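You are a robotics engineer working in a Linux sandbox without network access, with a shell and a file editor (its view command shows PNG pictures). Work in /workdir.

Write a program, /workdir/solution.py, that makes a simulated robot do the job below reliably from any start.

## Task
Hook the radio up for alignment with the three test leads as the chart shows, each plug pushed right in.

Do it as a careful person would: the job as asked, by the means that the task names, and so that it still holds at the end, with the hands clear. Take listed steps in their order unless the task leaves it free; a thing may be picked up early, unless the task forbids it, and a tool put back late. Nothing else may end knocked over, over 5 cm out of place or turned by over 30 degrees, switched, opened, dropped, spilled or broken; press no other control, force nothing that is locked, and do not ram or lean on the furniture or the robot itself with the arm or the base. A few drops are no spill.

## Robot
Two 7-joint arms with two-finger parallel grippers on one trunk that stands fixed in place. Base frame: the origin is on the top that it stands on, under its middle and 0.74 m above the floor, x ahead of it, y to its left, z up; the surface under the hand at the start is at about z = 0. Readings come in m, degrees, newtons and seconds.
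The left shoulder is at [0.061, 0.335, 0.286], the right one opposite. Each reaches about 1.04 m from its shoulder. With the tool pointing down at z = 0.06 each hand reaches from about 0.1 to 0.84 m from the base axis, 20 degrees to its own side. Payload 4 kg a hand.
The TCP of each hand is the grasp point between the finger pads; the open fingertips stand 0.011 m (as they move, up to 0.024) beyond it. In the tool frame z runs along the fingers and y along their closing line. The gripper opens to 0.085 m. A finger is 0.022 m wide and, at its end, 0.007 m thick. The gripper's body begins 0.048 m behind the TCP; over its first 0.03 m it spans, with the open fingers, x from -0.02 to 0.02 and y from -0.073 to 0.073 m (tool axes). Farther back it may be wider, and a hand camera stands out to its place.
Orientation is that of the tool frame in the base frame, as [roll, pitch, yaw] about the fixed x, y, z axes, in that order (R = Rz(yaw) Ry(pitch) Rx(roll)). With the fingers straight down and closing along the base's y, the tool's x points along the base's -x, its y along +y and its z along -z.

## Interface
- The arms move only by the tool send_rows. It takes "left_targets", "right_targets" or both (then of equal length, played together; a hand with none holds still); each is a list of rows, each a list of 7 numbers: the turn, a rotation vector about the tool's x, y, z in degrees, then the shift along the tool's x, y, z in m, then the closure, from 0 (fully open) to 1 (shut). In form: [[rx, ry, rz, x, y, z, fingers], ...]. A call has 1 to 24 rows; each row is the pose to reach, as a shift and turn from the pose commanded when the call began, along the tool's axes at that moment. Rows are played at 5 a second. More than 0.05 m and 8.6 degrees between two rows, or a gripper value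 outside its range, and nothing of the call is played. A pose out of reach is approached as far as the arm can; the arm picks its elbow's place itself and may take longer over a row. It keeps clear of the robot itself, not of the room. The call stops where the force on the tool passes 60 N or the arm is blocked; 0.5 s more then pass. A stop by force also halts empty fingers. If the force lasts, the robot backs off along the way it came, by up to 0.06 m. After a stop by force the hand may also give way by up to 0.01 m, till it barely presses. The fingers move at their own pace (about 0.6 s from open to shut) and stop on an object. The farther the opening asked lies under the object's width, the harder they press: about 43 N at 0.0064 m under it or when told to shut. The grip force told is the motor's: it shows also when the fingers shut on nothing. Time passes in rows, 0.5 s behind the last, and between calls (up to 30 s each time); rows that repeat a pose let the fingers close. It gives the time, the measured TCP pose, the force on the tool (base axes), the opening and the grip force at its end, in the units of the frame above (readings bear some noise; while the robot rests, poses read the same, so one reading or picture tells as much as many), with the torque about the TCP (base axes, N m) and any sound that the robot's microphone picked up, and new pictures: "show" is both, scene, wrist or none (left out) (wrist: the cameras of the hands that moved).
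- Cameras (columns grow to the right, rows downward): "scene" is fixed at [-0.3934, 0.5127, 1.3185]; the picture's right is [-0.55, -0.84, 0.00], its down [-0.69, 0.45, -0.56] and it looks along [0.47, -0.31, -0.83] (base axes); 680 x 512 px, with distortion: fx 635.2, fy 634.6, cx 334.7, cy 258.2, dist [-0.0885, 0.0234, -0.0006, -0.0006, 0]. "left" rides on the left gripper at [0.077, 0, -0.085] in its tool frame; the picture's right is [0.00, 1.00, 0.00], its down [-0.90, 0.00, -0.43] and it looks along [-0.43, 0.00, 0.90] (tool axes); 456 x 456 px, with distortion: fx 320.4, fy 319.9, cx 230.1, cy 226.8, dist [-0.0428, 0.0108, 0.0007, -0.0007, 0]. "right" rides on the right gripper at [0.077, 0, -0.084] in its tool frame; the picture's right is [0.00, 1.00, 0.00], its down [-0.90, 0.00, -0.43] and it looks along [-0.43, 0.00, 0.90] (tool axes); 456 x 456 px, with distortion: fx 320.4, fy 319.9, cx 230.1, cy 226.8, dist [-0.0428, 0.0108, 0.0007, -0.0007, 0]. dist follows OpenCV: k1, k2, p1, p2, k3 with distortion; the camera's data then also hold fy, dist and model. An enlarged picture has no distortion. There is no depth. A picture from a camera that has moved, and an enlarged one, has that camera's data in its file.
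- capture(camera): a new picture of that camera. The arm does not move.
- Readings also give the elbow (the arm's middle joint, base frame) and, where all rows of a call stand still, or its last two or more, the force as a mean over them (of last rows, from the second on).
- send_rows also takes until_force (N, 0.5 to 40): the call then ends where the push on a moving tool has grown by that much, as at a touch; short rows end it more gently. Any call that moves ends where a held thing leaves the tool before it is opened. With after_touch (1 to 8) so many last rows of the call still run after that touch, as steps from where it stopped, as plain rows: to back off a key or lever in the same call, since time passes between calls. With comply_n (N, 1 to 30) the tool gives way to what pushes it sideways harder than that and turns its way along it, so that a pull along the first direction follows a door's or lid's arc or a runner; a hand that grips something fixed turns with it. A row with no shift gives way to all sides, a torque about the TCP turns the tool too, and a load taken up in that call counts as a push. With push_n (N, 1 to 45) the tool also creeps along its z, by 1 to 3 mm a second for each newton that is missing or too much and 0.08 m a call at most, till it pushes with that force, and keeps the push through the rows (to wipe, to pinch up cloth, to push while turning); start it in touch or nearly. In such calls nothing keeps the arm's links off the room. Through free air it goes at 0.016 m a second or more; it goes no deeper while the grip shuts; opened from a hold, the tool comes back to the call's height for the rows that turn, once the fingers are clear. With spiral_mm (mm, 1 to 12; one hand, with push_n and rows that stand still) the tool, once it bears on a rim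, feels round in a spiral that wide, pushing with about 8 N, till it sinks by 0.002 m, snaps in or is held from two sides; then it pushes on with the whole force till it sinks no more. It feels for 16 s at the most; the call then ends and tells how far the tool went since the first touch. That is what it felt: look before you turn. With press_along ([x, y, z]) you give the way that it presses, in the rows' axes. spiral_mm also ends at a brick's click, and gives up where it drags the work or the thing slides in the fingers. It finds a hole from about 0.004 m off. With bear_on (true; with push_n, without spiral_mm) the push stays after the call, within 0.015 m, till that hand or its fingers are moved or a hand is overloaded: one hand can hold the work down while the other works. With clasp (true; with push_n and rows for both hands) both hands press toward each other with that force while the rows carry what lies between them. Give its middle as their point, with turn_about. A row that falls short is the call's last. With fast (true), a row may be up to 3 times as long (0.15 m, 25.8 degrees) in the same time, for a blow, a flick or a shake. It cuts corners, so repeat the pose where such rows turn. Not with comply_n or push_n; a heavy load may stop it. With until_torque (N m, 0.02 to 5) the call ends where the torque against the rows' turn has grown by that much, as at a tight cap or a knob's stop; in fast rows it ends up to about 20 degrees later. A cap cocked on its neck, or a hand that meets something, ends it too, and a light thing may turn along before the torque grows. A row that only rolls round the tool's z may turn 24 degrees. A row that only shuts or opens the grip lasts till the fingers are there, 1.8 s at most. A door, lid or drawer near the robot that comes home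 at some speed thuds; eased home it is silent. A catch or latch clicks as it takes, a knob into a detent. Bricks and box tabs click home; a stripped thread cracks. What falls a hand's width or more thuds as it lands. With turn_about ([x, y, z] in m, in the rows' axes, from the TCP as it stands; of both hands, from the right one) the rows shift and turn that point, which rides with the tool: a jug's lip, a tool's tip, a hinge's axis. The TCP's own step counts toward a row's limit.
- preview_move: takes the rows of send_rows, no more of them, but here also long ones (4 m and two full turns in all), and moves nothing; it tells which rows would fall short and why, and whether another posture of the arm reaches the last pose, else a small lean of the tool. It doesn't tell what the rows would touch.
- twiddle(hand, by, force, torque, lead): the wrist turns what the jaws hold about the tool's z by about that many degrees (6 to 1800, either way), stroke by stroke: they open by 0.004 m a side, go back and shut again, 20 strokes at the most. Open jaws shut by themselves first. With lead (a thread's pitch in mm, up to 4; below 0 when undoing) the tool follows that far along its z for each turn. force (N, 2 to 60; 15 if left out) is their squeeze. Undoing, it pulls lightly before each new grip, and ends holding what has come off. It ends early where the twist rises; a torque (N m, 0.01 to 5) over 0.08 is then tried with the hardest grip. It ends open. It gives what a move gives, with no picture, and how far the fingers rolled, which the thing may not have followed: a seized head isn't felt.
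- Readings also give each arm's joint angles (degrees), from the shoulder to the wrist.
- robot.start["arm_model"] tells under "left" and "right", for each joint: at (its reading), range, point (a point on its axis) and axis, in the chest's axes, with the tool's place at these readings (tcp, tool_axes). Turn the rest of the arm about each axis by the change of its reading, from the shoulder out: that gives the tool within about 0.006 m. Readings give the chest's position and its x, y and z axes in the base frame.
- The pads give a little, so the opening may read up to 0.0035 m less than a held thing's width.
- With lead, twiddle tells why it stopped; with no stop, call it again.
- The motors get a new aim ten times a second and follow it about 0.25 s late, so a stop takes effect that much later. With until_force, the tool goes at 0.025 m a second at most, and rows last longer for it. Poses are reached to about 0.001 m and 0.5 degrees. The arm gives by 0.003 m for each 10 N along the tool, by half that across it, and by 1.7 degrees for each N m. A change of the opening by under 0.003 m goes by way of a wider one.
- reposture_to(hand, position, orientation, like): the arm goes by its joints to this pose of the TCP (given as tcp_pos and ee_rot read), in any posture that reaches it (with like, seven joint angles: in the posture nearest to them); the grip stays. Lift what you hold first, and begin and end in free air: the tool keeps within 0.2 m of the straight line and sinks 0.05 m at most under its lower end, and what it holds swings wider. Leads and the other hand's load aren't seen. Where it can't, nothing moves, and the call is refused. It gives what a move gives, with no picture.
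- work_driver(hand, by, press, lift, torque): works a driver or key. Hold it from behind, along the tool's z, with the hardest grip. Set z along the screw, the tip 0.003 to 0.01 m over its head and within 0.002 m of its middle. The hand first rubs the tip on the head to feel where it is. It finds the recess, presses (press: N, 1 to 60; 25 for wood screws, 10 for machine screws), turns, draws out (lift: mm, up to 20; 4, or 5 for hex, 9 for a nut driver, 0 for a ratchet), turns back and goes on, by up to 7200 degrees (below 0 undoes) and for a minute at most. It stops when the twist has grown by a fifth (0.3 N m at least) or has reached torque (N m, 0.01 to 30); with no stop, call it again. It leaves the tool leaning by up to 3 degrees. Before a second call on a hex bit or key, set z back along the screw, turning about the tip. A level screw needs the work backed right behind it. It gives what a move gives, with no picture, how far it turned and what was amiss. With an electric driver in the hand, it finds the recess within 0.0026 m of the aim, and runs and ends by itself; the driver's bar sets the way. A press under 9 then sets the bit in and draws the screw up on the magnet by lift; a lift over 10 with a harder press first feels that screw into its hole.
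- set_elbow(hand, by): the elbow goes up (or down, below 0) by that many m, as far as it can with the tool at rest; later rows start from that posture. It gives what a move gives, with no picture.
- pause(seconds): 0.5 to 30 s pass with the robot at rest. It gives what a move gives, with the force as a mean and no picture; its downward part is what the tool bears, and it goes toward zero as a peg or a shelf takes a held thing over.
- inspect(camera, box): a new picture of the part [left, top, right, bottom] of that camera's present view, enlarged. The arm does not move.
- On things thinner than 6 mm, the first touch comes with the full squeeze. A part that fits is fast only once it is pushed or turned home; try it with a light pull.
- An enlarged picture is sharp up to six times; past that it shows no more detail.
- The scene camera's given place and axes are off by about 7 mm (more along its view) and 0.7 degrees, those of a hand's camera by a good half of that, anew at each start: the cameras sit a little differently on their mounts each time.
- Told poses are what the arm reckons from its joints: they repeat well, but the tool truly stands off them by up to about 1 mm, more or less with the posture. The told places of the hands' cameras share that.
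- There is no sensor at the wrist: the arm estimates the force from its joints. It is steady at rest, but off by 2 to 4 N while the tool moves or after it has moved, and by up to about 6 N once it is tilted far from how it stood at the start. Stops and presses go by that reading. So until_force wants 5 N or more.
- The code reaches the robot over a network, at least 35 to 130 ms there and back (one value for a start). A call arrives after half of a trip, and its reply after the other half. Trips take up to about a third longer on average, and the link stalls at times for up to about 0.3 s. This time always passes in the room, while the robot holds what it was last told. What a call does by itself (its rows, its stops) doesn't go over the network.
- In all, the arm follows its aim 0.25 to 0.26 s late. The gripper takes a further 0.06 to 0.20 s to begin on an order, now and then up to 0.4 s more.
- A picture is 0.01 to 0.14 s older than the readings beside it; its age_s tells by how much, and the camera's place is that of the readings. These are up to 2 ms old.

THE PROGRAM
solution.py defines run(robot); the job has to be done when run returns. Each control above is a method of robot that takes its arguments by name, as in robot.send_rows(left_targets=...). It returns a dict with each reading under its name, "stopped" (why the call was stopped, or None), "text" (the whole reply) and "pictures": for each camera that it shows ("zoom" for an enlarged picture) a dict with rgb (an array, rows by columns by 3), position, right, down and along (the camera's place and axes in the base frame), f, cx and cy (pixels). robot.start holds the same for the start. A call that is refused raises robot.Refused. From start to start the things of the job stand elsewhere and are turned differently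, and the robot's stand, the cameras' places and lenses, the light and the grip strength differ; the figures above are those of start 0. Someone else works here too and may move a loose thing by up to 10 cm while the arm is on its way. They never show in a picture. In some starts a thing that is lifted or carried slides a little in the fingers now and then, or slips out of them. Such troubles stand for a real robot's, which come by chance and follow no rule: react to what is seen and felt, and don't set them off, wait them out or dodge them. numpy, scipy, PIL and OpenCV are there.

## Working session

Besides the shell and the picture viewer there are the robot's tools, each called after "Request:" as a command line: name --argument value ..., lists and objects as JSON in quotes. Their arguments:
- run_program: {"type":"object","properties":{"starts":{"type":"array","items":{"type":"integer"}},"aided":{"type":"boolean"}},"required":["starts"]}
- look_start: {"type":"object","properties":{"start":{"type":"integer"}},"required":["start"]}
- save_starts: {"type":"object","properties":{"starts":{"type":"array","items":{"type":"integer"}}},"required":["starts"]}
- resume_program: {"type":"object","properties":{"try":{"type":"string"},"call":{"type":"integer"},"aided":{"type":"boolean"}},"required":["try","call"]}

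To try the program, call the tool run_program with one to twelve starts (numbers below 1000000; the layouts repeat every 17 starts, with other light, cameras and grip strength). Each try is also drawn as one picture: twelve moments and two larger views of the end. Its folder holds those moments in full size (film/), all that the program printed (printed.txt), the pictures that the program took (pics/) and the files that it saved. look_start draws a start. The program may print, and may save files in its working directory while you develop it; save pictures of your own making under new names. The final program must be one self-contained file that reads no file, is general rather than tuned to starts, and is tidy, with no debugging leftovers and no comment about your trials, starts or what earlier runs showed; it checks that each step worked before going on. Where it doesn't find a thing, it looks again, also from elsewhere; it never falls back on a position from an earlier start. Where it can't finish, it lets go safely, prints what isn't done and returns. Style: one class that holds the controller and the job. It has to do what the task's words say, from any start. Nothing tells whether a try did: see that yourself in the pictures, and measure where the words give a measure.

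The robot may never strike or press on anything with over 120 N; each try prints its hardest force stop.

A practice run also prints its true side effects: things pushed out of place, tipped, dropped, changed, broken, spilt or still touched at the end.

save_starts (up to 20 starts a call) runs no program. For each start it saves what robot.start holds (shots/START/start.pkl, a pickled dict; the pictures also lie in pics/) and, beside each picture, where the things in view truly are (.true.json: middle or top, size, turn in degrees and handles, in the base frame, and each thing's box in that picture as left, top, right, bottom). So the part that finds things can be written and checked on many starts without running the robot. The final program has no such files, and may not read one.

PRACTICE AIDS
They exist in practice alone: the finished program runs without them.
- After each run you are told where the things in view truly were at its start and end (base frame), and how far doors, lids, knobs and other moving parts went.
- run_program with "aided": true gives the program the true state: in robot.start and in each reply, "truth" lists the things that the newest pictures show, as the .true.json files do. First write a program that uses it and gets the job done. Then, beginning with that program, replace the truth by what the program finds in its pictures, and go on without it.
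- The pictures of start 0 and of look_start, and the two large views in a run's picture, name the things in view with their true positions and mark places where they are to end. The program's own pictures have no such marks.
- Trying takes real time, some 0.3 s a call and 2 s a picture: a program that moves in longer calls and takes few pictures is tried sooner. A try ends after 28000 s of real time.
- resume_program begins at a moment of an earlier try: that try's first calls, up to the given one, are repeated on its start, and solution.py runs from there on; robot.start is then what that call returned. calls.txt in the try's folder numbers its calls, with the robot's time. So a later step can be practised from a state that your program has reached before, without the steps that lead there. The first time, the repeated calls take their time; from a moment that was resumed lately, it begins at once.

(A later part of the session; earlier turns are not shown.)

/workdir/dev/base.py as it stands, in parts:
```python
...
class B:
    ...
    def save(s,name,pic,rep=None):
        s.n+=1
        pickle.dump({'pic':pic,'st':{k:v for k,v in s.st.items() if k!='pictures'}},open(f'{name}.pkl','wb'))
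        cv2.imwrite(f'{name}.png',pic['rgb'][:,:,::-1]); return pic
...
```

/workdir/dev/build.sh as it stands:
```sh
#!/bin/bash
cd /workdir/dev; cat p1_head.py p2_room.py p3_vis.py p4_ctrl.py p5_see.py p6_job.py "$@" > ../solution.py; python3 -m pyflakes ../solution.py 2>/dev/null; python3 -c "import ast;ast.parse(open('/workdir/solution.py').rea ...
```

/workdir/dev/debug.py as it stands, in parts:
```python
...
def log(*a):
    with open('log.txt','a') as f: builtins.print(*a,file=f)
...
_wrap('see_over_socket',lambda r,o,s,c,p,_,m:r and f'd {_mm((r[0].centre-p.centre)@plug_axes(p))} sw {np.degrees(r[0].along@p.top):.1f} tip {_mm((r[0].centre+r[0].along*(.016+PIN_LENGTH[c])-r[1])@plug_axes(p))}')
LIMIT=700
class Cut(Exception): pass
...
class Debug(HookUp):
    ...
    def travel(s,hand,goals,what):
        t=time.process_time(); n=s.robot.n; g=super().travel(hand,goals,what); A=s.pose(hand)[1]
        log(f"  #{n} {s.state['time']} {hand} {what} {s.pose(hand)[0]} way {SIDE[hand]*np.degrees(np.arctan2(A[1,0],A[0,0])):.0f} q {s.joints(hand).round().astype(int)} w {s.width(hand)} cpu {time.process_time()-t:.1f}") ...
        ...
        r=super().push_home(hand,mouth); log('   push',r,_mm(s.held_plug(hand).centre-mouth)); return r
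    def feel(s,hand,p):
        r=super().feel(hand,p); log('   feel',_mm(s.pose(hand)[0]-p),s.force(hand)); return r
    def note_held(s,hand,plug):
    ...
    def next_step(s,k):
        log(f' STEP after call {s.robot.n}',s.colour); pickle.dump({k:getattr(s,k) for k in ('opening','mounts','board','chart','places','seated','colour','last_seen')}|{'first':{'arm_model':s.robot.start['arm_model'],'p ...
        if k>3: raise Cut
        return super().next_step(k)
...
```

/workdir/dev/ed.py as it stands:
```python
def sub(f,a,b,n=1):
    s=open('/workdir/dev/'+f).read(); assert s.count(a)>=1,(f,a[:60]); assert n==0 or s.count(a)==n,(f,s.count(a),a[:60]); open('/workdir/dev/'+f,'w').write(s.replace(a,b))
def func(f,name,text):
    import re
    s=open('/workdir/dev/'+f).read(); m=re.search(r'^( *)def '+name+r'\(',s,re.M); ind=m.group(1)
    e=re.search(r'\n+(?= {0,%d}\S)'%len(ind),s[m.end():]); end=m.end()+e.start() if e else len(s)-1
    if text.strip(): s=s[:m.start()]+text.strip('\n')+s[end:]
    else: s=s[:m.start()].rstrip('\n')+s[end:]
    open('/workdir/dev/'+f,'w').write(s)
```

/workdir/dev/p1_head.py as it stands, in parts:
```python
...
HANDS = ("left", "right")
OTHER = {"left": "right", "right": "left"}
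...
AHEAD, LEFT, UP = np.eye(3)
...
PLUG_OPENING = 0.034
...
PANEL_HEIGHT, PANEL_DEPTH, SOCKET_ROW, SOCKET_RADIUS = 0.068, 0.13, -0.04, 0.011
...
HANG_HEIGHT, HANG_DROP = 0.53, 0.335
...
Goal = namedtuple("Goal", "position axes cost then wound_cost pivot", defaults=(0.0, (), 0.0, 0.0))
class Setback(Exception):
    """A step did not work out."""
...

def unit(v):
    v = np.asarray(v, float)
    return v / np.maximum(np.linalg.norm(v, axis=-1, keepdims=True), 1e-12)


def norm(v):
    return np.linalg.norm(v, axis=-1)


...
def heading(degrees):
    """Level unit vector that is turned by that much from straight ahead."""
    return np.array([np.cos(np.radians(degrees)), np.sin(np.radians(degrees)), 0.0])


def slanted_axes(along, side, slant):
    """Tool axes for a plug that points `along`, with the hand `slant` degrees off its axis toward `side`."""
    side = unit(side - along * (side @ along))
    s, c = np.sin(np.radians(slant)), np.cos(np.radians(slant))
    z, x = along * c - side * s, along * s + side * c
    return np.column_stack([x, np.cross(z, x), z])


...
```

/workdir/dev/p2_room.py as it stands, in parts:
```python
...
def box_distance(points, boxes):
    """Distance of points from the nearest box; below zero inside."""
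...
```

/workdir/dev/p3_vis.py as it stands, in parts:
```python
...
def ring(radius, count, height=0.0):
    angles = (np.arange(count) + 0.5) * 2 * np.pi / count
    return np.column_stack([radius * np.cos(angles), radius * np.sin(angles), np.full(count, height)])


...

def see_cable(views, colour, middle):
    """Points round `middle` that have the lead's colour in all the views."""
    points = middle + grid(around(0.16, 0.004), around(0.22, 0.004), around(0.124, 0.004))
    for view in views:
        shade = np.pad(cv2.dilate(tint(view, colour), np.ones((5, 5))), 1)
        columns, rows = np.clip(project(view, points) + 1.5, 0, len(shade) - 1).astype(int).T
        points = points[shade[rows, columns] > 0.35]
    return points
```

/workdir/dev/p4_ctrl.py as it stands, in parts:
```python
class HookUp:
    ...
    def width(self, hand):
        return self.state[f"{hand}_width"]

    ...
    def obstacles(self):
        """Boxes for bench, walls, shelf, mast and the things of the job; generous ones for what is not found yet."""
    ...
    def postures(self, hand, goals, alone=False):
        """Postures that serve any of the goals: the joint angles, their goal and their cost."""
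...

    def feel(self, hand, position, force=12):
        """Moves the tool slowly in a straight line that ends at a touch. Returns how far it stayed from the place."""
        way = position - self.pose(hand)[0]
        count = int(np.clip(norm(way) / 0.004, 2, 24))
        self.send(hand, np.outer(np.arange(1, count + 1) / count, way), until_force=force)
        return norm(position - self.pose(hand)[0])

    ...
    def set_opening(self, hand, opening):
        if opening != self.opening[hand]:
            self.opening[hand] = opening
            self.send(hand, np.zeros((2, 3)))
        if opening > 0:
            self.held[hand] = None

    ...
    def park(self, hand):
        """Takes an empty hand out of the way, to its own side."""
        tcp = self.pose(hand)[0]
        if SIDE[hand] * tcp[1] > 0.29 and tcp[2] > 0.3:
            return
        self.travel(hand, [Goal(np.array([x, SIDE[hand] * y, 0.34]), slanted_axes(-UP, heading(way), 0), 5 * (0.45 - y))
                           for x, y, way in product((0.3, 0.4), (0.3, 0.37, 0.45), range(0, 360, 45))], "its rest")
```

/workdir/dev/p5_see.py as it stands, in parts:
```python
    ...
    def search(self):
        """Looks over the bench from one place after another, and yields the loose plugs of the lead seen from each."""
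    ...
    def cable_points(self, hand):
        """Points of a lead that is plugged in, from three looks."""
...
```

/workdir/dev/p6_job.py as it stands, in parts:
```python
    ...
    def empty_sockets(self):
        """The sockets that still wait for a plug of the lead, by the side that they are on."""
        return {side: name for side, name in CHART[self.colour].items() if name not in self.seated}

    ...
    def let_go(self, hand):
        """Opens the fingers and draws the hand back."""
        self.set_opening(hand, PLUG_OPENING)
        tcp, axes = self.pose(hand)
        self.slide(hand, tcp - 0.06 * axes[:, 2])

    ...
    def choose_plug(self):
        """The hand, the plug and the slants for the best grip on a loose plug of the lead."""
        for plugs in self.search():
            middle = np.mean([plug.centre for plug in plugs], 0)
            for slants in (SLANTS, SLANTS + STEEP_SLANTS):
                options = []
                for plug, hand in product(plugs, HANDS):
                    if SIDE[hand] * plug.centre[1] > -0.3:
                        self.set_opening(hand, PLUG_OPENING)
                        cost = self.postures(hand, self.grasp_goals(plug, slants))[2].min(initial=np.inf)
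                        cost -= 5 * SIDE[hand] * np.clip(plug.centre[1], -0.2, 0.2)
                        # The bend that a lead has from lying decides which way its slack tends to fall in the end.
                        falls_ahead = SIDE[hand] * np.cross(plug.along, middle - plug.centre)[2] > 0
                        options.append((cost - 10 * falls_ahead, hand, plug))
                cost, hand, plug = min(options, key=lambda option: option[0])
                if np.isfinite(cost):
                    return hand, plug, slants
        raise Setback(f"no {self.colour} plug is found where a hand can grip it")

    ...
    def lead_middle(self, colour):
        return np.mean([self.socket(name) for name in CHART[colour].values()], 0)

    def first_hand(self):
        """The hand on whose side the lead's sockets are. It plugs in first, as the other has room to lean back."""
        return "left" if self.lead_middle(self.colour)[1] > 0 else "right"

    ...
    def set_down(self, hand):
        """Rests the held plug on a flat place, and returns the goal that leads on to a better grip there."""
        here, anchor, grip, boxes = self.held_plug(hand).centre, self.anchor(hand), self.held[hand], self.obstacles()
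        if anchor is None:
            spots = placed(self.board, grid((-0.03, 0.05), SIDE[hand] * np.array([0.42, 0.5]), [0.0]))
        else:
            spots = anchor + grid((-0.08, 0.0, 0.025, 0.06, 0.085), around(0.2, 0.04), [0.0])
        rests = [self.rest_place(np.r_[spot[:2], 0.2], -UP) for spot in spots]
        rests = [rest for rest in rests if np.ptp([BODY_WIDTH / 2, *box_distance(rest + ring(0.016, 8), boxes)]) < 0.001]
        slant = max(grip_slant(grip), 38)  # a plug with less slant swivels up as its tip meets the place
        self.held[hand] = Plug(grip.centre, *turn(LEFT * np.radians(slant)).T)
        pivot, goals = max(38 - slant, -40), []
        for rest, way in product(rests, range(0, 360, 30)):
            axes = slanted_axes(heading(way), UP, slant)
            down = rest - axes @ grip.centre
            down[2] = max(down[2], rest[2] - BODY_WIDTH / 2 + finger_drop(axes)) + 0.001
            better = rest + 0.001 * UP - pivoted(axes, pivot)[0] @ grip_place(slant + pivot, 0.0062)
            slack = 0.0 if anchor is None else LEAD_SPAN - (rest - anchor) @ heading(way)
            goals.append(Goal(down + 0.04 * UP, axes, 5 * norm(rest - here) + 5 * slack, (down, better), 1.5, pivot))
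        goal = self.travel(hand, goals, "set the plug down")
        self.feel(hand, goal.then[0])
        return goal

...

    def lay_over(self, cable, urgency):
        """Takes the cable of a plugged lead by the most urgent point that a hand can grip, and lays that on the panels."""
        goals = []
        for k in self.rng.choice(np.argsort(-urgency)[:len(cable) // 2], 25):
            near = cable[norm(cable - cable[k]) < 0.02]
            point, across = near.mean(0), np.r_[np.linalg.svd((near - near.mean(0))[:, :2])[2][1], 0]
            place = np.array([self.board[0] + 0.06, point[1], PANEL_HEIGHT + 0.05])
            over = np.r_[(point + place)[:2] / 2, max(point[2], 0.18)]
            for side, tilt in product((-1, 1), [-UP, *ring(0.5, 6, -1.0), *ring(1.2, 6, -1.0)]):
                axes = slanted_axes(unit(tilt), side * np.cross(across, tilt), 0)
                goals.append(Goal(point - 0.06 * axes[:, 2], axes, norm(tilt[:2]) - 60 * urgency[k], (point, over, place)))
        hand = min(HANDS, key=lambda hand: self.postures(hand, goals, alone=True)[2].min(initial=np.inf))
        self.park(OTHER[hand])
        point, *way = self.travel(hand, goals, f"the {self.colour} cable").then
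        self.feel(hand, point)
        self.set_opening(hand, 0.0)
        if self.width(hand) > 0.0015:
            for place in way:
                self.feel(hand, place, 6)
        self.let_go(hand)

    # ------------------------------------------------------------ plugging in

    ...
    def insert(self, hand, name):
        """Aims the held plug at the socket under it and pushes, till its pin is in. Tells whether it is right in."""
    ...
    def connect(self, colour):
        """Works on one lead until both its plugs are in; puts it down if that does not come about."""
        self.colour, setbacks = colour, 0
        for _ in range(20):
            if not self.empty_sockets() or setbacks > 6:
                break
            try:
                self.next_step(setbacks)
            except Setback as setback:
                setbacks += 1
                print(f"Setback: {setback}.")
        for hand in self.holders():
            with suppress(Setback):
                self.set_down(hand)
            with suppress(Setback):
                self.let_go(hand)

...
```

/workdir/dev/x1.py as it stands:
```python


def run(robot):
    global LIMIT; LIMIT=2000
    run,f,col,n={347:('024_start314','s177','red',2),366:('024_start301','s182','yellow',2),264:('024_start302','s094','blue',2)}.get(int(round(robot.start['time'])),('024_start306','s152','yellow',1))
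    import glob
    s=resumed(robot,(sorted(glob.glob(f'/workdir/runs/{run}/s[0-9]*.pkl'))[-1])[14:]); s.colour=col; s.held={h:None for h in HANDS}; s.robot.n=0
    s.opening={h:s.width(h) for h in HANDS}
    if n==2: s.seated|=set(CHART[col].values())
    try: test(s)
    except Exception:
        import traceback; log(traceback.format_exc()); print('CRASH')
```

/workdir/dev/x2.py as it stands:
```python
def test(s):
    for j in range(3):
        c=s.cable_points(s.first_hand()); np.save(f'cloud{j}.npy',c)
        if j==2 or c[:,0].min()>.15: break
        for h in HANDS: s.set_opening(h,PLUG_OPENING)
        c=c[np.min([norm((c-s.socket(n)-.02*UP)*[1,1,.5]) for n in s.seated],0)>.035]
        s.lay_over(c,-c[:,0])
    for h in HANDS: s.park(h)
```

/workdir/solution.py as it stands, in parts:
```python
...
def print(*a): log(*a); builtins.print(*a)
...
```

```bash
cd /workdir && sed -i 's/def feel(s,hand,p):/def feel(s,hand,p,*a):/; s/r=super().feel(hand,p);/r=super().feel(hand,p,*a);/' dev/debug.py && bash dev/build.sh debug.py x1.py x2.py; cat dev/cloud.py; ls runs | tail -20
```

```text
1639 ../solution.py
import sys,glob,pickle,numpy as np,cv2
rows=[]
for D in sys.argv[1:]:
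  fs=sorted(glob.glob(D+'/d*cable_points*'))
  for j,cf in enumerate(sorted(glob.glob(D+'/cloud*.npy'))):
    ims=[cv2.resize(np.ascontiguousarray(pickle.load(open(f,'rb'))['view'][0][...,::-1]),(300,300),interpolation=cv2.INTER_AREA) for f in fs[3*j:3*j+3]]
    P=np.load(cf); print(D,len(P),P.min(0).round(3),P.max(0).round(3)); y=P[:,1].mean()
    for u,v in ((y+.15-P[:,1],.35-P[:,0]),(P[:,0]-.05,.3-P[:,2])):
        im=np.full((300,300,3),230,np.uint8)
        for a,b,z in zip(u,v,P[:,2]): cv2.circle(im,(int(a*1000),int(b*1000)),1,(int(255-z*1000),0,int(z*1000)),-1)
        im[:,0]=0; ims.append(im)
    rows.append(np.hstack(ims))
cv2.imwrite('/workdir/dev/v.png',np.vstack(rows))
022_start18005
022_start19006
022_start20007
022_start21008
022_start22009
022_start7006
024_start18005
024_start301
024_start302
024_start303
024_start304
024_start305
024_start306
024_start307
024_start309
024_start310
024_start312
024_start314
025_start314
026_start314
```

Request:
resume_program --try "024_start314" --call 201 --aided true

```text
start 314: the program ran to its end; ended at 420 s after 25 calls; force stops 0; side effects: none; picture: runs/027_start314/film.png
truly, at the start (base frame, m): red test lead middle [0.433, 0.63, 0.003]; red plug middle [0.335, 0.693, 0.007], turned -109.0 degrees; red plug middle [0.317, 0.641, 0.007], turned -109.0 degrees; yellow test lead middle [0.242, 0.581, 0.003]; yellow plug middle [0.121, 0.618, 0.007], turned -94.0 degrees; yellow plug middle [0.116, 0.563, 0.007], turned -94.0 degrees; blue test lead middle [0.458, -0.373, 0.003]; blue plug middle [0.349, -0.31, 0.007], turned -108.0 degrees; blue plug middle [0.332, -0.362, 0.007], turned -108.0 degrees; hook-up chart middle [0.449, 0.125, 0.133], turned -96.0 degrees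; portable radio middle [0.226, 0.165, 0.046], turned -89.0 degrees; output meter middle [0.229, -0.03, 0.046], turned -89.0 degrees; test board middle [0.227, 0.077, 0.006], turned -89.0 degrees; test speaker middle [0.231, -0.2, 0.04], turned -89.0 degrees; signal generator middle [0.223, 0.345, 0.046], turned -89.0 degrees
truly, at the end (base frame, m): red test lead middle [0.253, 0.293, 0.145]; red plug middle [0.184, 0.307, 0.084], turned -146.0 degrees; red plug middle [0.2, 0.233, 0.086], turned 41.0 degrees; yellow test lead middle [0.242, 0.581, 0.003]; yellow plug middle [0.121, 0.618, 0.007], turned -94.0 degrees; yellow plug middle [0.116, 0.563, 0.007], turned -94.0 degrees; blue test lead middle [0.458, -0.373, 0.003]; blue plug middle [0.349, -0.31, 0.007], turned -108.0 degrees; blue plug middle [0.332, -0.363, 0.007], turned -108.0 degrees; test speaker middle [0.231, -0.199, 0.04], turned -89.0 degrees; signal generator middle [0.223, 0.346, 0.046], turned -89.0 degrees; portable radio middle [0.233, 0.17, 0.046], turned -95.0 degrees
```

```bash
cd /workdir && cat runs/027_start314/log.txt; python3 dev/cloud.py runs/027_start314; ls -la dev/v.png; grep -v "see_\|look " runs/024_start314/log.txt | tail -60
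```

```text
  #1 353.6 left look at the red cable [0.17  0.174 0.441] way -79 q [ 36  -8 -25  91   6 108  21] w 0.0853 cpu 0.8
    look 3 cable_points left 
  #3 358.4 left look at the red cable [0.271 0.263 0.441] way 0 q [ 10  -2  -2  86  -4 110 -14] w 0.0853 cpu 0.6
    look 5 cable_points left 
  #5 361.8 left look at the red cable [0.135 0.374 0.431] way 38 q [  2 -36  29 105  -5 106 -18] w 0.0853 cpu 0.6
    look 7 cable_points left 
  #8 379.1 right the red cable [0.157 0.259 0.218] way 60 q [  44   49  -49   70   10   64 -139] w 0.034 cpu 3.8
   feel [-0.4 -0.2  0.3] [-0.4 -1.6 -1.6]
   feel [ 0.6 -0.7 -0.1] [-1.1 -1.9 -1.1]
   ! 14 393.2 stopped in row 22 (right hand): the force on the tool changed by as much as was asked; the commanded pose now lies on the row's line, as far along as the tool got None 0.0344 0.0021
   feel [-15.8  -0.   11.2] [-4.6 -0.8 -2.1]
  #16 404.7 right its rest [ 0.299 -0.45   0.339] way -180 q [ -38   -6  -10  106   -1   80 -151] w 0.034 cpu 0.6
  #19 411.9 left look at the red cable [0.149 0.166 0.436] way -57 q [ 32  -9 -36  92   8 108  -7] w 0.0853 cpu 0.6
    look 21 cable_points left 
  #21 415.9 left look at the red cable [0.271 0.264 0.441] way 0 q [  6  -2  -6  86  -4 111 -13] w 0.0853 cpu 0.6
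    look 23 cable_points left 
  #23 419.5 left look at the red cable [0.134 0.374 0.43 ] way 38 q [  0 -36  28 106  -5 106 -16] w 0.0853 cpu 0.6
    look 25 cable_points left 
runs/027_start314 934 [0.111 0.216 0.048] [0.199 0.348 0.232]
runs/027_start314 837 [0.175 0.224 0.004] [0.315 0.344 0.216]
-rw-r--r-- 1 agent agent 833102 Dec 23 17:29 dev/v.png
  #81 169.1 left watch the hanging plug [0.278 0.373 0.361] way 75 q [ 80 -45  66 104  10  94 -95] w 0.0605 cpu 0.5
Setback: no red plug is seen hanging.
 STEP after call 86 red
  #86 172.3 right offer the lead [0.271 0.266 0.53 ] way 75 q [  56   31   -9   34  -18   89 -141] w 0.0147 cpu 0.5
  #87 173.6 left watch the hanging plug [0.28  0.372 0.361] way 75 q [ 81 -45  66 103  10  94 -95] w 0.0605 cpu 0.4
Setback: no red plug is seen hanging.
 STEP after call 92 red
  #92 176.9 right offer the lead [0.27  0.266 0.531] way 75 q [  55   30   -9   35  -19   88 -141] w 0.0147 cpu 0.5
  #93 178.3 left watch the hanging plug [0.279 0.372 0.361] way 75 q [ 81 -45  66 103  10  95 -95] w 0.0605 cpu 0.5
Setback: no red plug is seen hanging.
 STEP after call 98 red
  #98 181.6 right offer the lead [0.27  0.267 0.529] way 75 q [  56   31   -9   34  -18   89 -141] w 0.0147 cpu 0.6
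  #99 183.0 left watch the hanging plug [0.279 0.372 0.36 ] way 75 q [ 80 -45  66 104  10  94 -95] w 0.0605 cpu 0.4
Setback: no red plug is seen hanging.
 STEP after call 104 red
  #104 186.2 right offer the lead [0.27  0.267 0.53 ] way 75 q [  56   31   -9   34  -18   89 -141] w 0.0147 cpu 0.6
  #105 187.6 left watch the hanging plug [0.279 0.373 0.36 ] way 75 q [ 81 -45  66 103  10  95 -95] w 0.0605 cpu 0.4
Setback: no red plug is seen hanging.
  #110 203.0 right set the plug down [ 0.302 -0.414  0.065] way 150 q [  20   54   23  106    7   70 -153] w 0.0147 cpu 0.4
   feel [ 0.6 -0.3 -0. ] [-3.5  0.3  0.5]
 STEP after call 116 red
  #116 212.0 right its rest [ 0.3   -0.451  0.34 ] way 180 q [   5   -7   28  106    3   80 -158] w 0.0344 cpu 0.4
  #129 233.1 right the red plug [ 0.326 -0.405  0.068] way 170 q [  11   59   24   92   -3   84 -156] w 0.0344 cpu 0.5
   feel [ 0.4  0.4 -0.1] [-2.8 -0.1 -2.3]
 STEP after call 134 red
  #134 247.5 right lift the lead [ 0.286 -0.381  0.53 ] way 150 q [  17  -21   26   82   -3  101 -142] w 0.0145 cpu 0.7
  #136 258.8 right offer the lead [0.271 0.267 0.529] way 75 q [  51   32  -24   33   -7   88 -145] w 0.0145 cpu 0.6
  #139 263.3 left watch the hanging plug [0.262 0.376 0.36 ] way 90 q [ 63 -39  63 108   4  89 -96] w 0.0605 cpu 0.5
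  #147 270.4 left the hanging plug [0.229 0.297 0.285] way 72 q [  53  -39   32  132   10   66 -100] w 0.0605 cpu 0.5
  #155 281.1 right bring its plug down [0.261 0.097 0.299] way 60 q [  23   19  -31   97  -22   57 -101] w 0.0145 cpu 0.5
 STEP after call 156 red
      held left slant 44.3 [ 9.7 -0.4 -1.1]
      held right slant 37.1 [ 5.5 -0.1  0.6]
  #158 284.1 right watch RF OUT [0.221 0.117 0.241] way 46 q [ 13  35 -41 104 -36  51 -69] w 0.0141 cpu 0.5
      locate [0.221 0.348 0.333] 0.78
  #160 291.4 left RF OUT [0.195 0.312 0.125] way 30 q [  2  34  25 128 -19  68   9] w 0.0145 cpu 0.6
      held left slant 45.7 [10.3 -0.2 -0.9]
      held left slant 45.9 [ 9.9 -0.2 -1. ]
   ! 173 302.3 None snap 0.0145 0.0141
    F 173 [1.0, 0.2, 18.0] [-0.6, -0.8, -2.5]
    F 174 [1.4, 0.2, 23.7] [-0.4, -0.9, -2.1]
   push True [-0.4  0.3 15.8]
  #178 309.8 left withdraw [0.234 0.458 0.216] way 28 q [-13  32  31 105  -5  92  19] w 0.034 cpu 0.4
 STEP after call 179 red
      held right slant 37.2 [ 5.5 -0.   0.6]
  #180 314.1 right lay out the slack [0.361 0.165 0.184] way 105 q [  50   28   -4  103  -24   22 -137] w 0.0141 cpu 0.4
  #181 315.9 left watch AERIAL [0.291 0.421 0.258] way 30 q [ -6  35  30  94  -9 106  11] w 0.034 cpu 0.6
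      locate [0.229 0.168 0.633] 0.67
  #183 320.0 right AERIAL [0.186 0.206 0.13 ] way 81 q [  41   37  -34  116  -28    2 -117] w 0.0141 cpu 0.6
      held right slant 35.3 [ 6.4 -0.1  0. ]
      held right slant 35.0 [ 6.7  0.1 -0.1]
   ! 192 328.1 None snap 0.034 0.0141
    F 193 [0.1, -0.1, 1.3] [-1.4, -8.5, 17.7]
    F 194 [-0.1, 0.1, 1.6] [-2.4, -9.1, 20.3]
   push True [-0.1  0.3 15.9]
  #198 337.8 right withdraw [0.275 0.056 0.291] way 80 q [   8   10  -37  112  -33   44 -103] w 0.034 cpu 0.5
  #199 341.4 left its rest [0.3  0.45 0.34] way -0 q [  1  -7  24 106   3  80  23] w 0.034 cpu 0.4
  #200 347.1 right its rest [ 0.299 -0.45   0.34 ] way -180 q [ -24   -6    2  106    0   80 -154] w 0.034 cpu 0.5
Not done: yellow plug in SPEAKER, yellow plug in 15 OHM, blue plug in OUT, blue plug in IN
wall 581 {'send_rows': [112, 420.5], 'inspect': [70, 70.6], 'reposture_to': [6, 18.4], 'pause': [13, 24.2]} cpu 43.115446181
```

View /workdir/runs/027_start314/film.png

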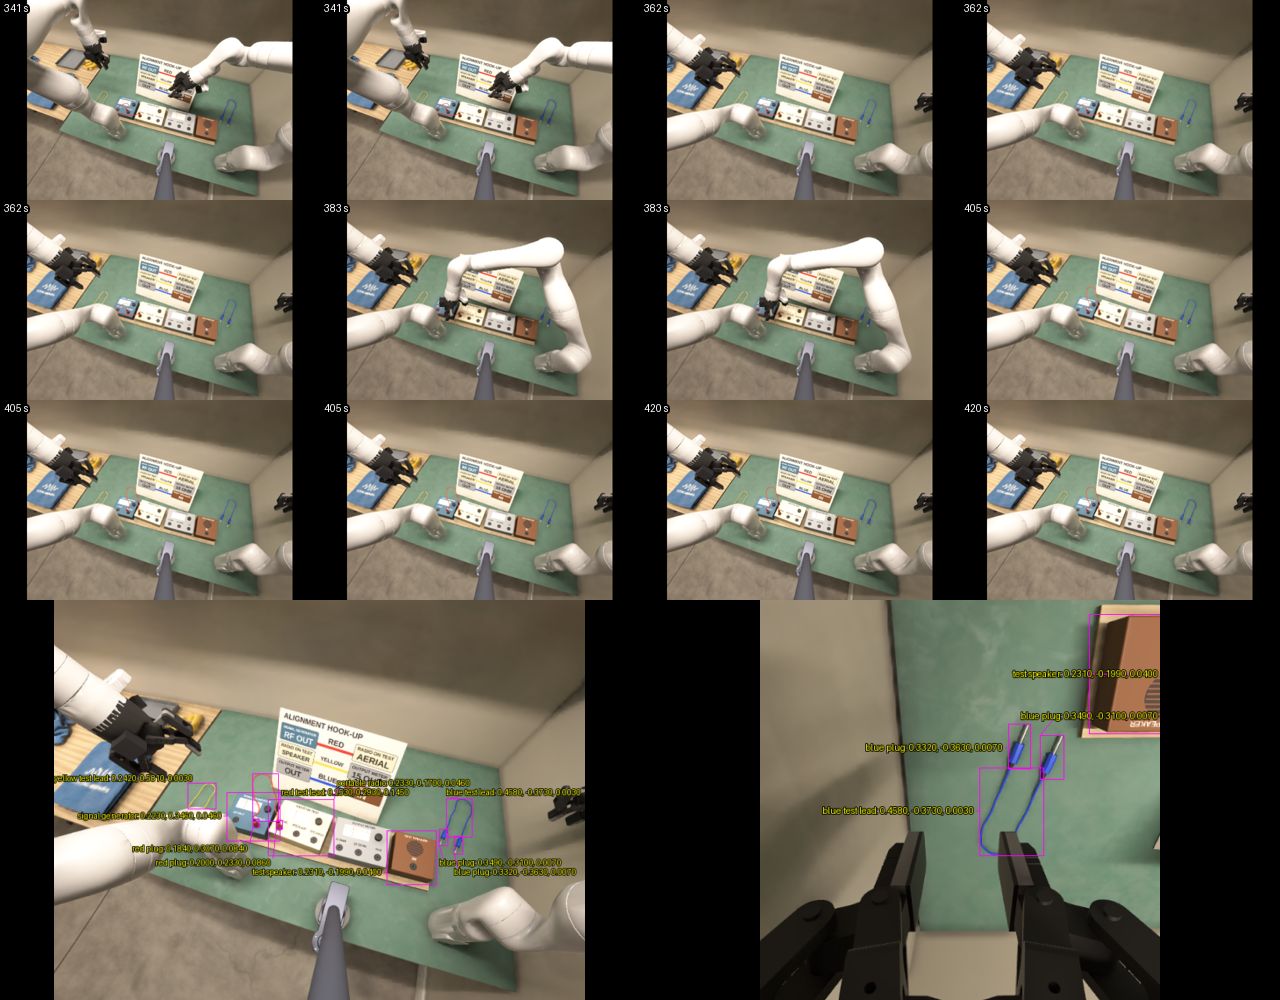

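View /workdir/dev/v.png

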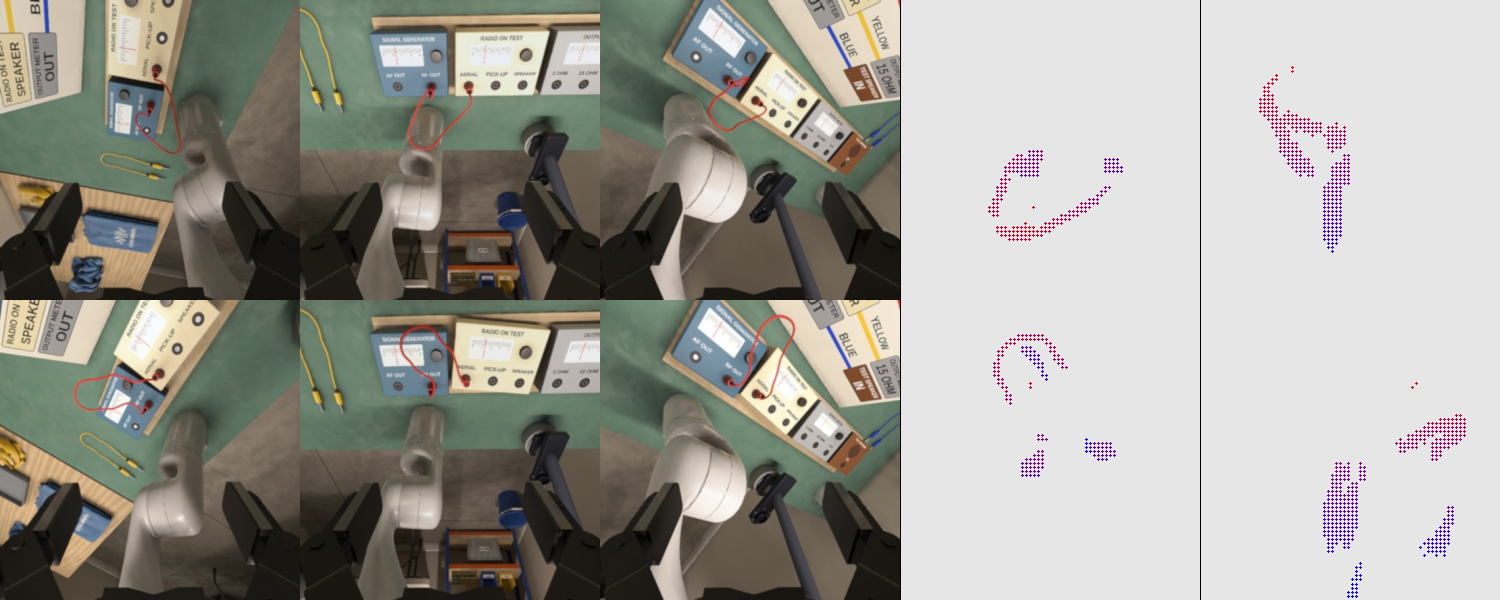

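```bash
cd /workdir && cat dev/ed.py && python3 - <<'E'
import sys; sys.path.insert(0,'dev')
import re
p='dev/p6_job.py'; s=open(p).read()
a=s.index('    def lay_over('); b=s.index('    # ------------------------------------------------------------ plugging in')
s=s[:a]+'''    def shift_cable(self, cable, target, opening):
        """Closes the fingers that far round the cable near the target, and brings it over the middle of the panels."""
        cable, goals = cable[box_distance(cable, self.obstacles()) > 0.002], []
        for spot in self.rng.choice(cable[np.argsort(norm(cable - target))[:len(cable) // 2]], 25):
            near = cable[norm(cable - spot) < 0.02]
            point, across = near.mean(0), np.r_[np.linalg.svd((near - near.mean(0))[:, :2])[2][1], 0]
            root = np.array([self.lead_middle(self.colour)[0], point[1], PANEL_HEIGHT + 0.05])
            places = point, np.r_[point[:2], max(point[2], 0.17)], root + 0.07 * UP, root + 0.08 * AHEAD
            for side, tilt in product((-1, 1), [-UP, *ring(0.5, 6, -1.0), *ring(1.2, 6, -1.0)]):
                axes = slanted_axes(unit(tilt), side * np.cross(across, tilt), 0)
                goals.append(Goal(point - 0.06 * axes[:, 2], axes, norm(tilt[:2]) + 40 * norm(point - target), places))
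        for hand in HANDS:
            self.set_opening(hand, PLUG_OPENING)
        hand = min(HANDS, key=lambda hand: self.postures(hand, goals, alone=True)[2].min(initial=np.inf))
        self.park(OTHER[hand])
        point, *places = self.travel(hand, goals, f"the {self.colour} cable").then
        self.feel(hand, point)
        self.set_opening(hand, opening)
        for place in places:
            if self.width(hand) < 0.0015 or self.feel(hand, place, 6) > 0.01:
                break
        self.let_go(hand)

'''+s[b:]
open(p,'w').write(s)
open('dev/x2.py','w').write('''def test(s):
    for j in range(3):
        c=s.cable_points(s.first_hand()); np.save(f'cloud{j}.npy',c)
        if len(s.empty_sockets())==0:
            if j==2 or c[:,0].min()>.15: break
            s.shift_cable(c,s.lead_middle(s.colour)+[-.1,0,.15],.008)
        else:
            if j==1: break
            plug=next(s.search())[0]; log(plug)
            s.shift_cable(c[norm(c-plug.centre)>.03],plug.centre,0.)
    for h in HANDS: s.park(h)
''')
E
bash dev/build.sh debug.py x1.py x2.py; grep -n "STEP\|INJECT\|Setback" runs/024_start306/log.txt | head -20; sed -n 148,156p runs/024_start306/calls.txt; ls runs/024_start306/s*.pkl
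```

```text
def sub(f,a,b,n=1):
    s=open('/workdir/dev/'+f).read(); assert s.count(a)>=1,(f,a[:60]); assert n==0 or s.count(a)==n,(f,s.count(a),a[:60]); open('/workdir/dev/'+f,'w').write(s.replace(a,b))
def func(f,name,text):
    import re
    s=open('/workdir/dev/'+f).read(); m=re.search(r'^( *)def '+name+r'\(',s,re.M); ind=m.group(1)
    e=re.search(r'\n+(?= {0,%d}\S)'%len(ind),s[m.end():]); end=m.end()+e.start() if e else len(s)-1
    if text.strip(): s=s[:m.start()]+text.strip('\n')+s[end:]
    else: s=s[:m.start()].rstrip('\n')+s[end:]
    open('/workdir/dev/'+f,'w').write(s)
1644 ../solution.py
10: STEP after call 4 blue
22: STEP after call 17 blue
40: STEP after call 35 blue
69: STEP after call 56 blue
100: STEP after call 79 yellow
111: STEP after call 90 yellow
129: STEP after call 108 yellow
159: STEP after call 129 yellow
168:INJECT drop left SPEAKER
171:Setback: the thing left the tool.
172: STEP after call 136 yellow
182:Setback: the right hand missed the yellow plug.
183: STEP after call 151 yellow
254:Setback: no yellow plug is found where a hand can grip it.
255: STEP after call 201 yellow
329:Setback: no yellow plug is found where a hand can grip it.
330: STEP after call 254 yellow
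400:Setback: no yellow plug is found where a hand can grip it.
401: STEP after call 301 yellow
471:Setback: no yellow plug is found where a hand can grip it.
148 273.8 s send_rows
149 275.2 s send_rows
150 276.6 s send_rows
151 278.2 s send_rows
152 279.8 s send_rows
153 282.6 s send_rows
154 282.8 s inspect
155 282.9 s inspect
156 283.8 s inspect
runs/024_start306/s004.pkl
runs/024_start306/s017.pkl
runs/024_start306/s035.pkl
runs/024_start306/s056.pkl
runs/024_start306/s079.pkl
runs/024_start306/s090.pkl
runs/024_start306/s108.pkl
runs/024_start306/s129.pkl
runs/024_start306/s136.pkl
runs/024_start306/s151.pkl
runs/024_start306/s201.pkl
runs/024_start306/s254.pkl
runs/024_start306/s301.pkl
runs/024_start306/s348.pkl
runs/024_start306/s399.pkl
runs/024_start306/s443.pkl
runs/024_start306/s494.pkl
```

Request:
resume_program --try "024_start314" --call 201 --aided true

```text
start 314: the program ran to its end; ended at 419 s after 26 calls; force stops 0; side effects: none; picture: runs/028_start314/film.png
truly, at the start (base frame, m): red test lead middle [0.433, 0.63, 0.003]; red plug middle [0.335, 0.693, 0.007], turned -109.0 degrees; red plug middle [0.317, 0.641, 0.007], turned -109.0 degrees; yellow test lead middle [0.242, 0.581, 0.003]; yellow plug middle [0.121, 0.618, 0.007], turned -94.0 degrees; yellow plug middle [0.116, 0.563, 0.007], turned -94.0 degrees; blue test lead middle [0.458, -0.373, 0.003]; blue plug middle [0.349, -0.31, 0.007], turned -108.0 degrees; blue plug middle [0.332, -0.362, 0.007], turned -108.0 degrees; hook-up chart middle [0.449, 0.125, 0.133], turned -96.0 degrees; portable radio middle [0.226, 0.165, 0.046], turned -89.0 degrees; output meter middle [0.229, -0.03, 0.046], turned -89.0 degrees; test board middle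 [0.227, 0.077, 0.006], turned -89.0 degrees; test speaker middle [0.231, -0.2, 0.04], turned -89.0 degrees; signal generator middle [0.223, 0.345, 0.046], turned -89.0 degrees
truly, at the end (base frame, m): red test lead middle [0.399, -0.166, 0.065]; red plug middle [0.303, -0.128, 0.027], turned 145.0 degrees; red plug middle [0.317, -0.216, 0.03], turned -2.0 degrees; yellow test lead middle [0.242, 0.581, 0.003]; yellow plug middle [0.121, 0.618, 0.007], turned -94.0 degrees; yellow plug middle [0.116, 0.563, 0.007], turned -94.0 degrees; blue test lead middle [0.458, -0.373, 0.003]; blue plug middle [0.349, -0.31, 0.007], turned -108.0 degrees; blue plug middle [0.332, -0.363, 0.007], turned -108.0 degrees; test speaker middle [0.231, -0.206, 0.04], turned -92.0 degrees; signal generator middle [0.248, 0.213, 0.046], turned -16.0 degrees
CRASH
```

```bash
cd /workdir && cat runs/028_start314/log.txt; tail -30 runs/028_start314/calls.txt; ls runs/028_start314/film
```

```text
  #1 353.6 left look at the red cable [0.169 0.174 0.441] way -79 q [ 36  -9 -25  91   6 108  20] w 0.0853 cpu 0.8
    look 3 cable_points left 
  #3 358.5 left look at the red cable [0.272 0.264 0.44 ] way 0 q [ 10  -2  -2  86  -3 110 -13] w 0.0853 cpu 0.7
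    look 5 cable_points left 
  #5 361.8 left look at the red cable [0.134 0.374 0.43 ] way 38 q [  2 -37  29 106  -5 106 -19] w 0.0853 cpu 0.5
    look 7 cable_points left 
  #8 379.5 right the red cable [0.153 0.263 0.224] way 58 q [  48   47  -43   69    5   64 -136] w 0.034 cpu 4.4
   feel [-0.2  0.   0.5] [-1.6  0.1 -0.5]
   feel [-0.2  0.   0.5] [-0.8 -0.3 -0.4]
   feel [ 0.3 -0.1 -0.9] [-0.4 -2.4 -1.2]
   feel [0.2 0.7 0.6] [-2.4 -1.4 -1.5]
   ! 18 400.9 None pop, pop 0.0344 0.0344
  #17 404.4 right its rest [ 0.301 -0.449  0.341] way 180 q [ -30   -6   -4  106    0   80 -153] w 0.0344 cpu 0.6
  #20 411.5 left look at the red cable [0.148 0.166 0.437] way -57 q [ 33  -9 -36  92   8 108  -8] w 0.0853 cpu 0.6
    look 22 cable_points left 
  #22 415.3 left look at the red cable [0.272 0.263 0.441] way -0 q [  7  -2  -5  86  -4 110 -13] w 0.0853 cpu 0.4
    look 24 cable_points left 
  #24 418.5 left look at the red cable [0.135 0.374 0.43 ] way 38 q [ -2 -35  28 106  -6 106 -14] w 0.0853 cpu 0.4
    look 26 cable_points left 
Traceback (most recent call last):
  File "solution.py", line 1631, in run
    try: test(s)
         ~~~~^^^
  File "solution.py", line 1638, in test
    if j==2 or c[:,0].min()>.15: break
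               ~~~~~~~~~~^^
ValueError: zero-size array to reduction operation minimum which has no identity

CRASH
198 335.4 s send_rows
199 337.8 s send_rows
200 341.4 s send_rows
201 347.1 s send_rows
202 348.6 s send_rows
203 353.6 s send_rows
204 353.7 s inspect
205 358.5 s send_rows
206 358.6 s inspect
207 361.8 s send_rows
208 361.8 s inspect
209 363.5 s send_rows
210 375.7 s send_rows
211 379.5 s send_rows
212 383.0 s send_rows
213 384.4 s send_rows
214 385.3 s send_rows
215 388.5 s send_rows
216 393.8 s send_rows
217 395.2 s send_rows
218 396.7 s send_rows
219 400.9 s send_rows
220 404.4 s send_rows
221 405.8 s send_rows
222 411.5 s send_rows
223 411.5 s inspect
224 415.3 s send_rows
225 415.3 s inspect
226 418.5 s send_rows
227 418.6 s inspect
00_341s.png
01_341s.png
02_362s.png
03_362s.png
04_362s.png
05_383s.png
06_383s.png
07_404s.png
08_404s.png
09_404s.png
10_419s.png
11_419s.png
```

View /workdir/runs/028_start314/film.png

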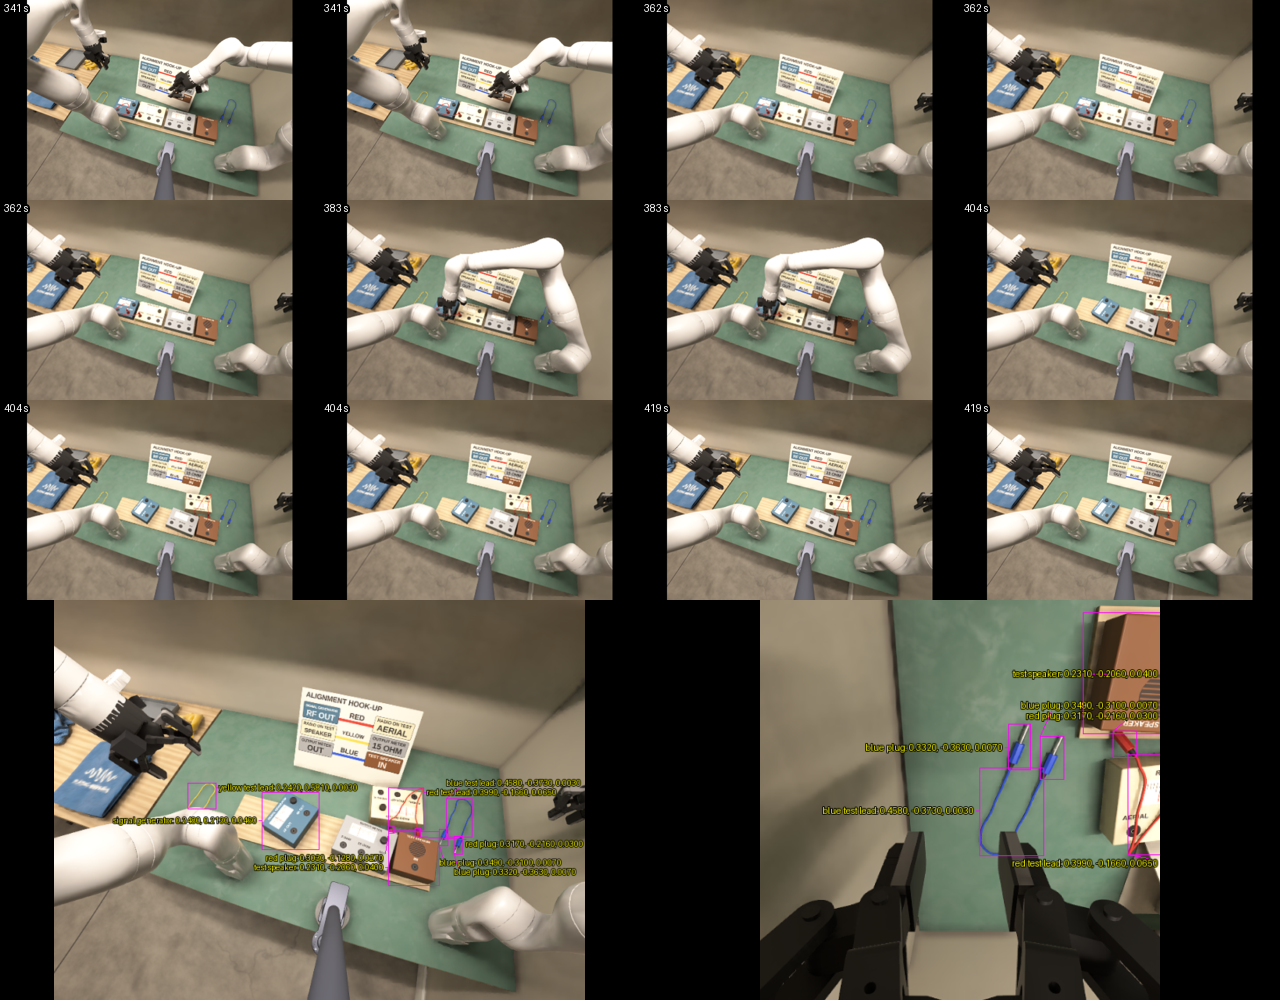

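```bash
cd /workdir && python3 - <<'E'
import sys; sys.path.insert(0,'dev')
from ed import *
func('p6_job.py','shift_cable','')
func('p5_see.py','cable_points','')
func('p3_vis.py','see_cable','')
sub('p4_ctrl.py','def feel(self, hand, position, force=12):','def feel(self, hand, position):')
sub('p4_ctrl.py','until_force=force','until_force=12')
E
tail -5 dev/p3_vis.py; grep -n -B4 -A3 "plugging in$" dev/p6_job.py; bash dev/build.sh debug.py; cat dev/all.sh dev/brief.sh; grep -h "side effects" -r runs/021_start7006/* 2>/dev/null | head; ls runs/021_start7006 | grep -v pkl
```

```text
                                   np.r_[np.zeros(9), shift])
    front, boot, _, socket = shares[4:]
    if front + boot < 1 or socket < 0.4 or norm(numbers[:3]) > 0.005:
        return None
    return moved(plug, numbers[:6] * NO_ROLL), mouth + numbers[6:9]
188-        self.follow(hand, tips - FINGERTIP * turns[:, :, 2], turns, 0.006)
189-        self.close_on(hand, plug)
190-        self.slide(hand, self.pose(hand)[0] + 0.05 * UP, pace=0.015)
191-
192:    # ------------------------------------------------------------ plugging in
193-
194-    def socket_goals(self, hand, name, favourite):
195-        """Goals that hold the plug upright just over the socket, the hand leaning the favourite way if it can."""
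1574 ../solution.py
cd /workdir/dev; export OMP_NUM_THREADS=1 OPENBLAS_NUM_THREADS=1; (python3 mock.py 11 0 1 2 3 4 5 6 7 > /tmp/a 2>&1 & python3 mock.py 8 9 10 12 13 14 15 16 > /tmp/b 2>&1; wait); cat /tmp/a /tmp/b | grep -vE "All six|^Setback" | uniq -c | cut -c5-
for d in "$@"; do echo "== $d"; grep -E "^  #|Setback|Stopped|refused|push|^wall|^   ! " $d/log.txt | grep -v "None snap" | sed -E 's/ q \[.*\] w/ w/; s/ cpu [0-9.]*$//' | cut -c1-170; done
calls.txt
film
film.png
log.txt
pics
printed.txt
solution.py
```

```bash
cd /workdir && python3 - <<'E'
import sys; sys.path.insert(0,'dev')
from ed import *
sub('p6_job.py','''np.array([0.42, 0.5]), [0.0]))
''','''np.array([0.42, 0.5]), [0.0]))
            with suppress(Setback):
                self.travel(hand, [Goal(spot + HANG_HEIGHT * UP, slanted_axes(-UP, heading(way), 20))
                                   for spot, way in product(spots, range(0, 360, 45))], "carry the lead aside")
''')
sub('p1_head.py','''def unit(v):''','''class NotFound(Setback):
    """No plug that can be gripped was seen from any place."""


def unit(v):''')
sub('p6_job.py','raise Setback(f"no {self.colour} plug is found where','raise NotFound(f"no {self.colour} plug is found where')
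sub('p6_job.py','''                setbacks += 1
''','''                setbacks += 4 if isinstance(setback, NotFound) else 1
''')
sub('debug.py','if k>3: raise Cut','if k>6: raise Cut')
sub('debug.py','LIMIT=700','LIMIT=900')
E
bash dev/build.sh debug.py; time bash dev/all.sh | grep -E "FAIL|NOWAY|Error"; nproc
```

```text
1581 ../solution.py
2
real	4m10.184s
user	7m30.833s
sys	0m15.310s
```

```bash
cd /workdir && tail -12 solution.py && python3 -c "
print([(n,n%17) for n in (31000,32001,33002,34003,35004,36005,37006,38007,39008,40009,41010,42011)])"
```

```text
    import re
    first=pickle.load(open('/workdir/shots/0/start.pkl','rb')); d=pickle.load(open('/workdir/runs/'+path,'rb'))
    spy=Spy(robot); spy.start={**first,**d.pop('first',{}),**{k:v for k,v in robot.start.items() if k!='pictures'}}; spy.n=int(re.findall(r'\d+',path)[-1])
    s=Debug(spy); s.__dict__.update(d); s.held={h:None if g is None else Plug(*g) for h,g in s.held.items()}
    return s
def run(robot):
    t=time.time(); s=Debug(Spy(robot))
    try: s.run()
    except Cut: print('CUT')
    except Exception:
        import traceback; log(traceback.format_exc()); print('CRASH')
    log('wall',round(time.time()-t),s.robot.wall,'cpu',time.process_time())
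[(31000, 9), (32001, 7), (33002, 5), (34003, 3), (35004, 1), (36005, 16), (37006, 14), (38007, 12), (39008, 10), (40009, 8), (41010, 6), (42011, 4)]
```

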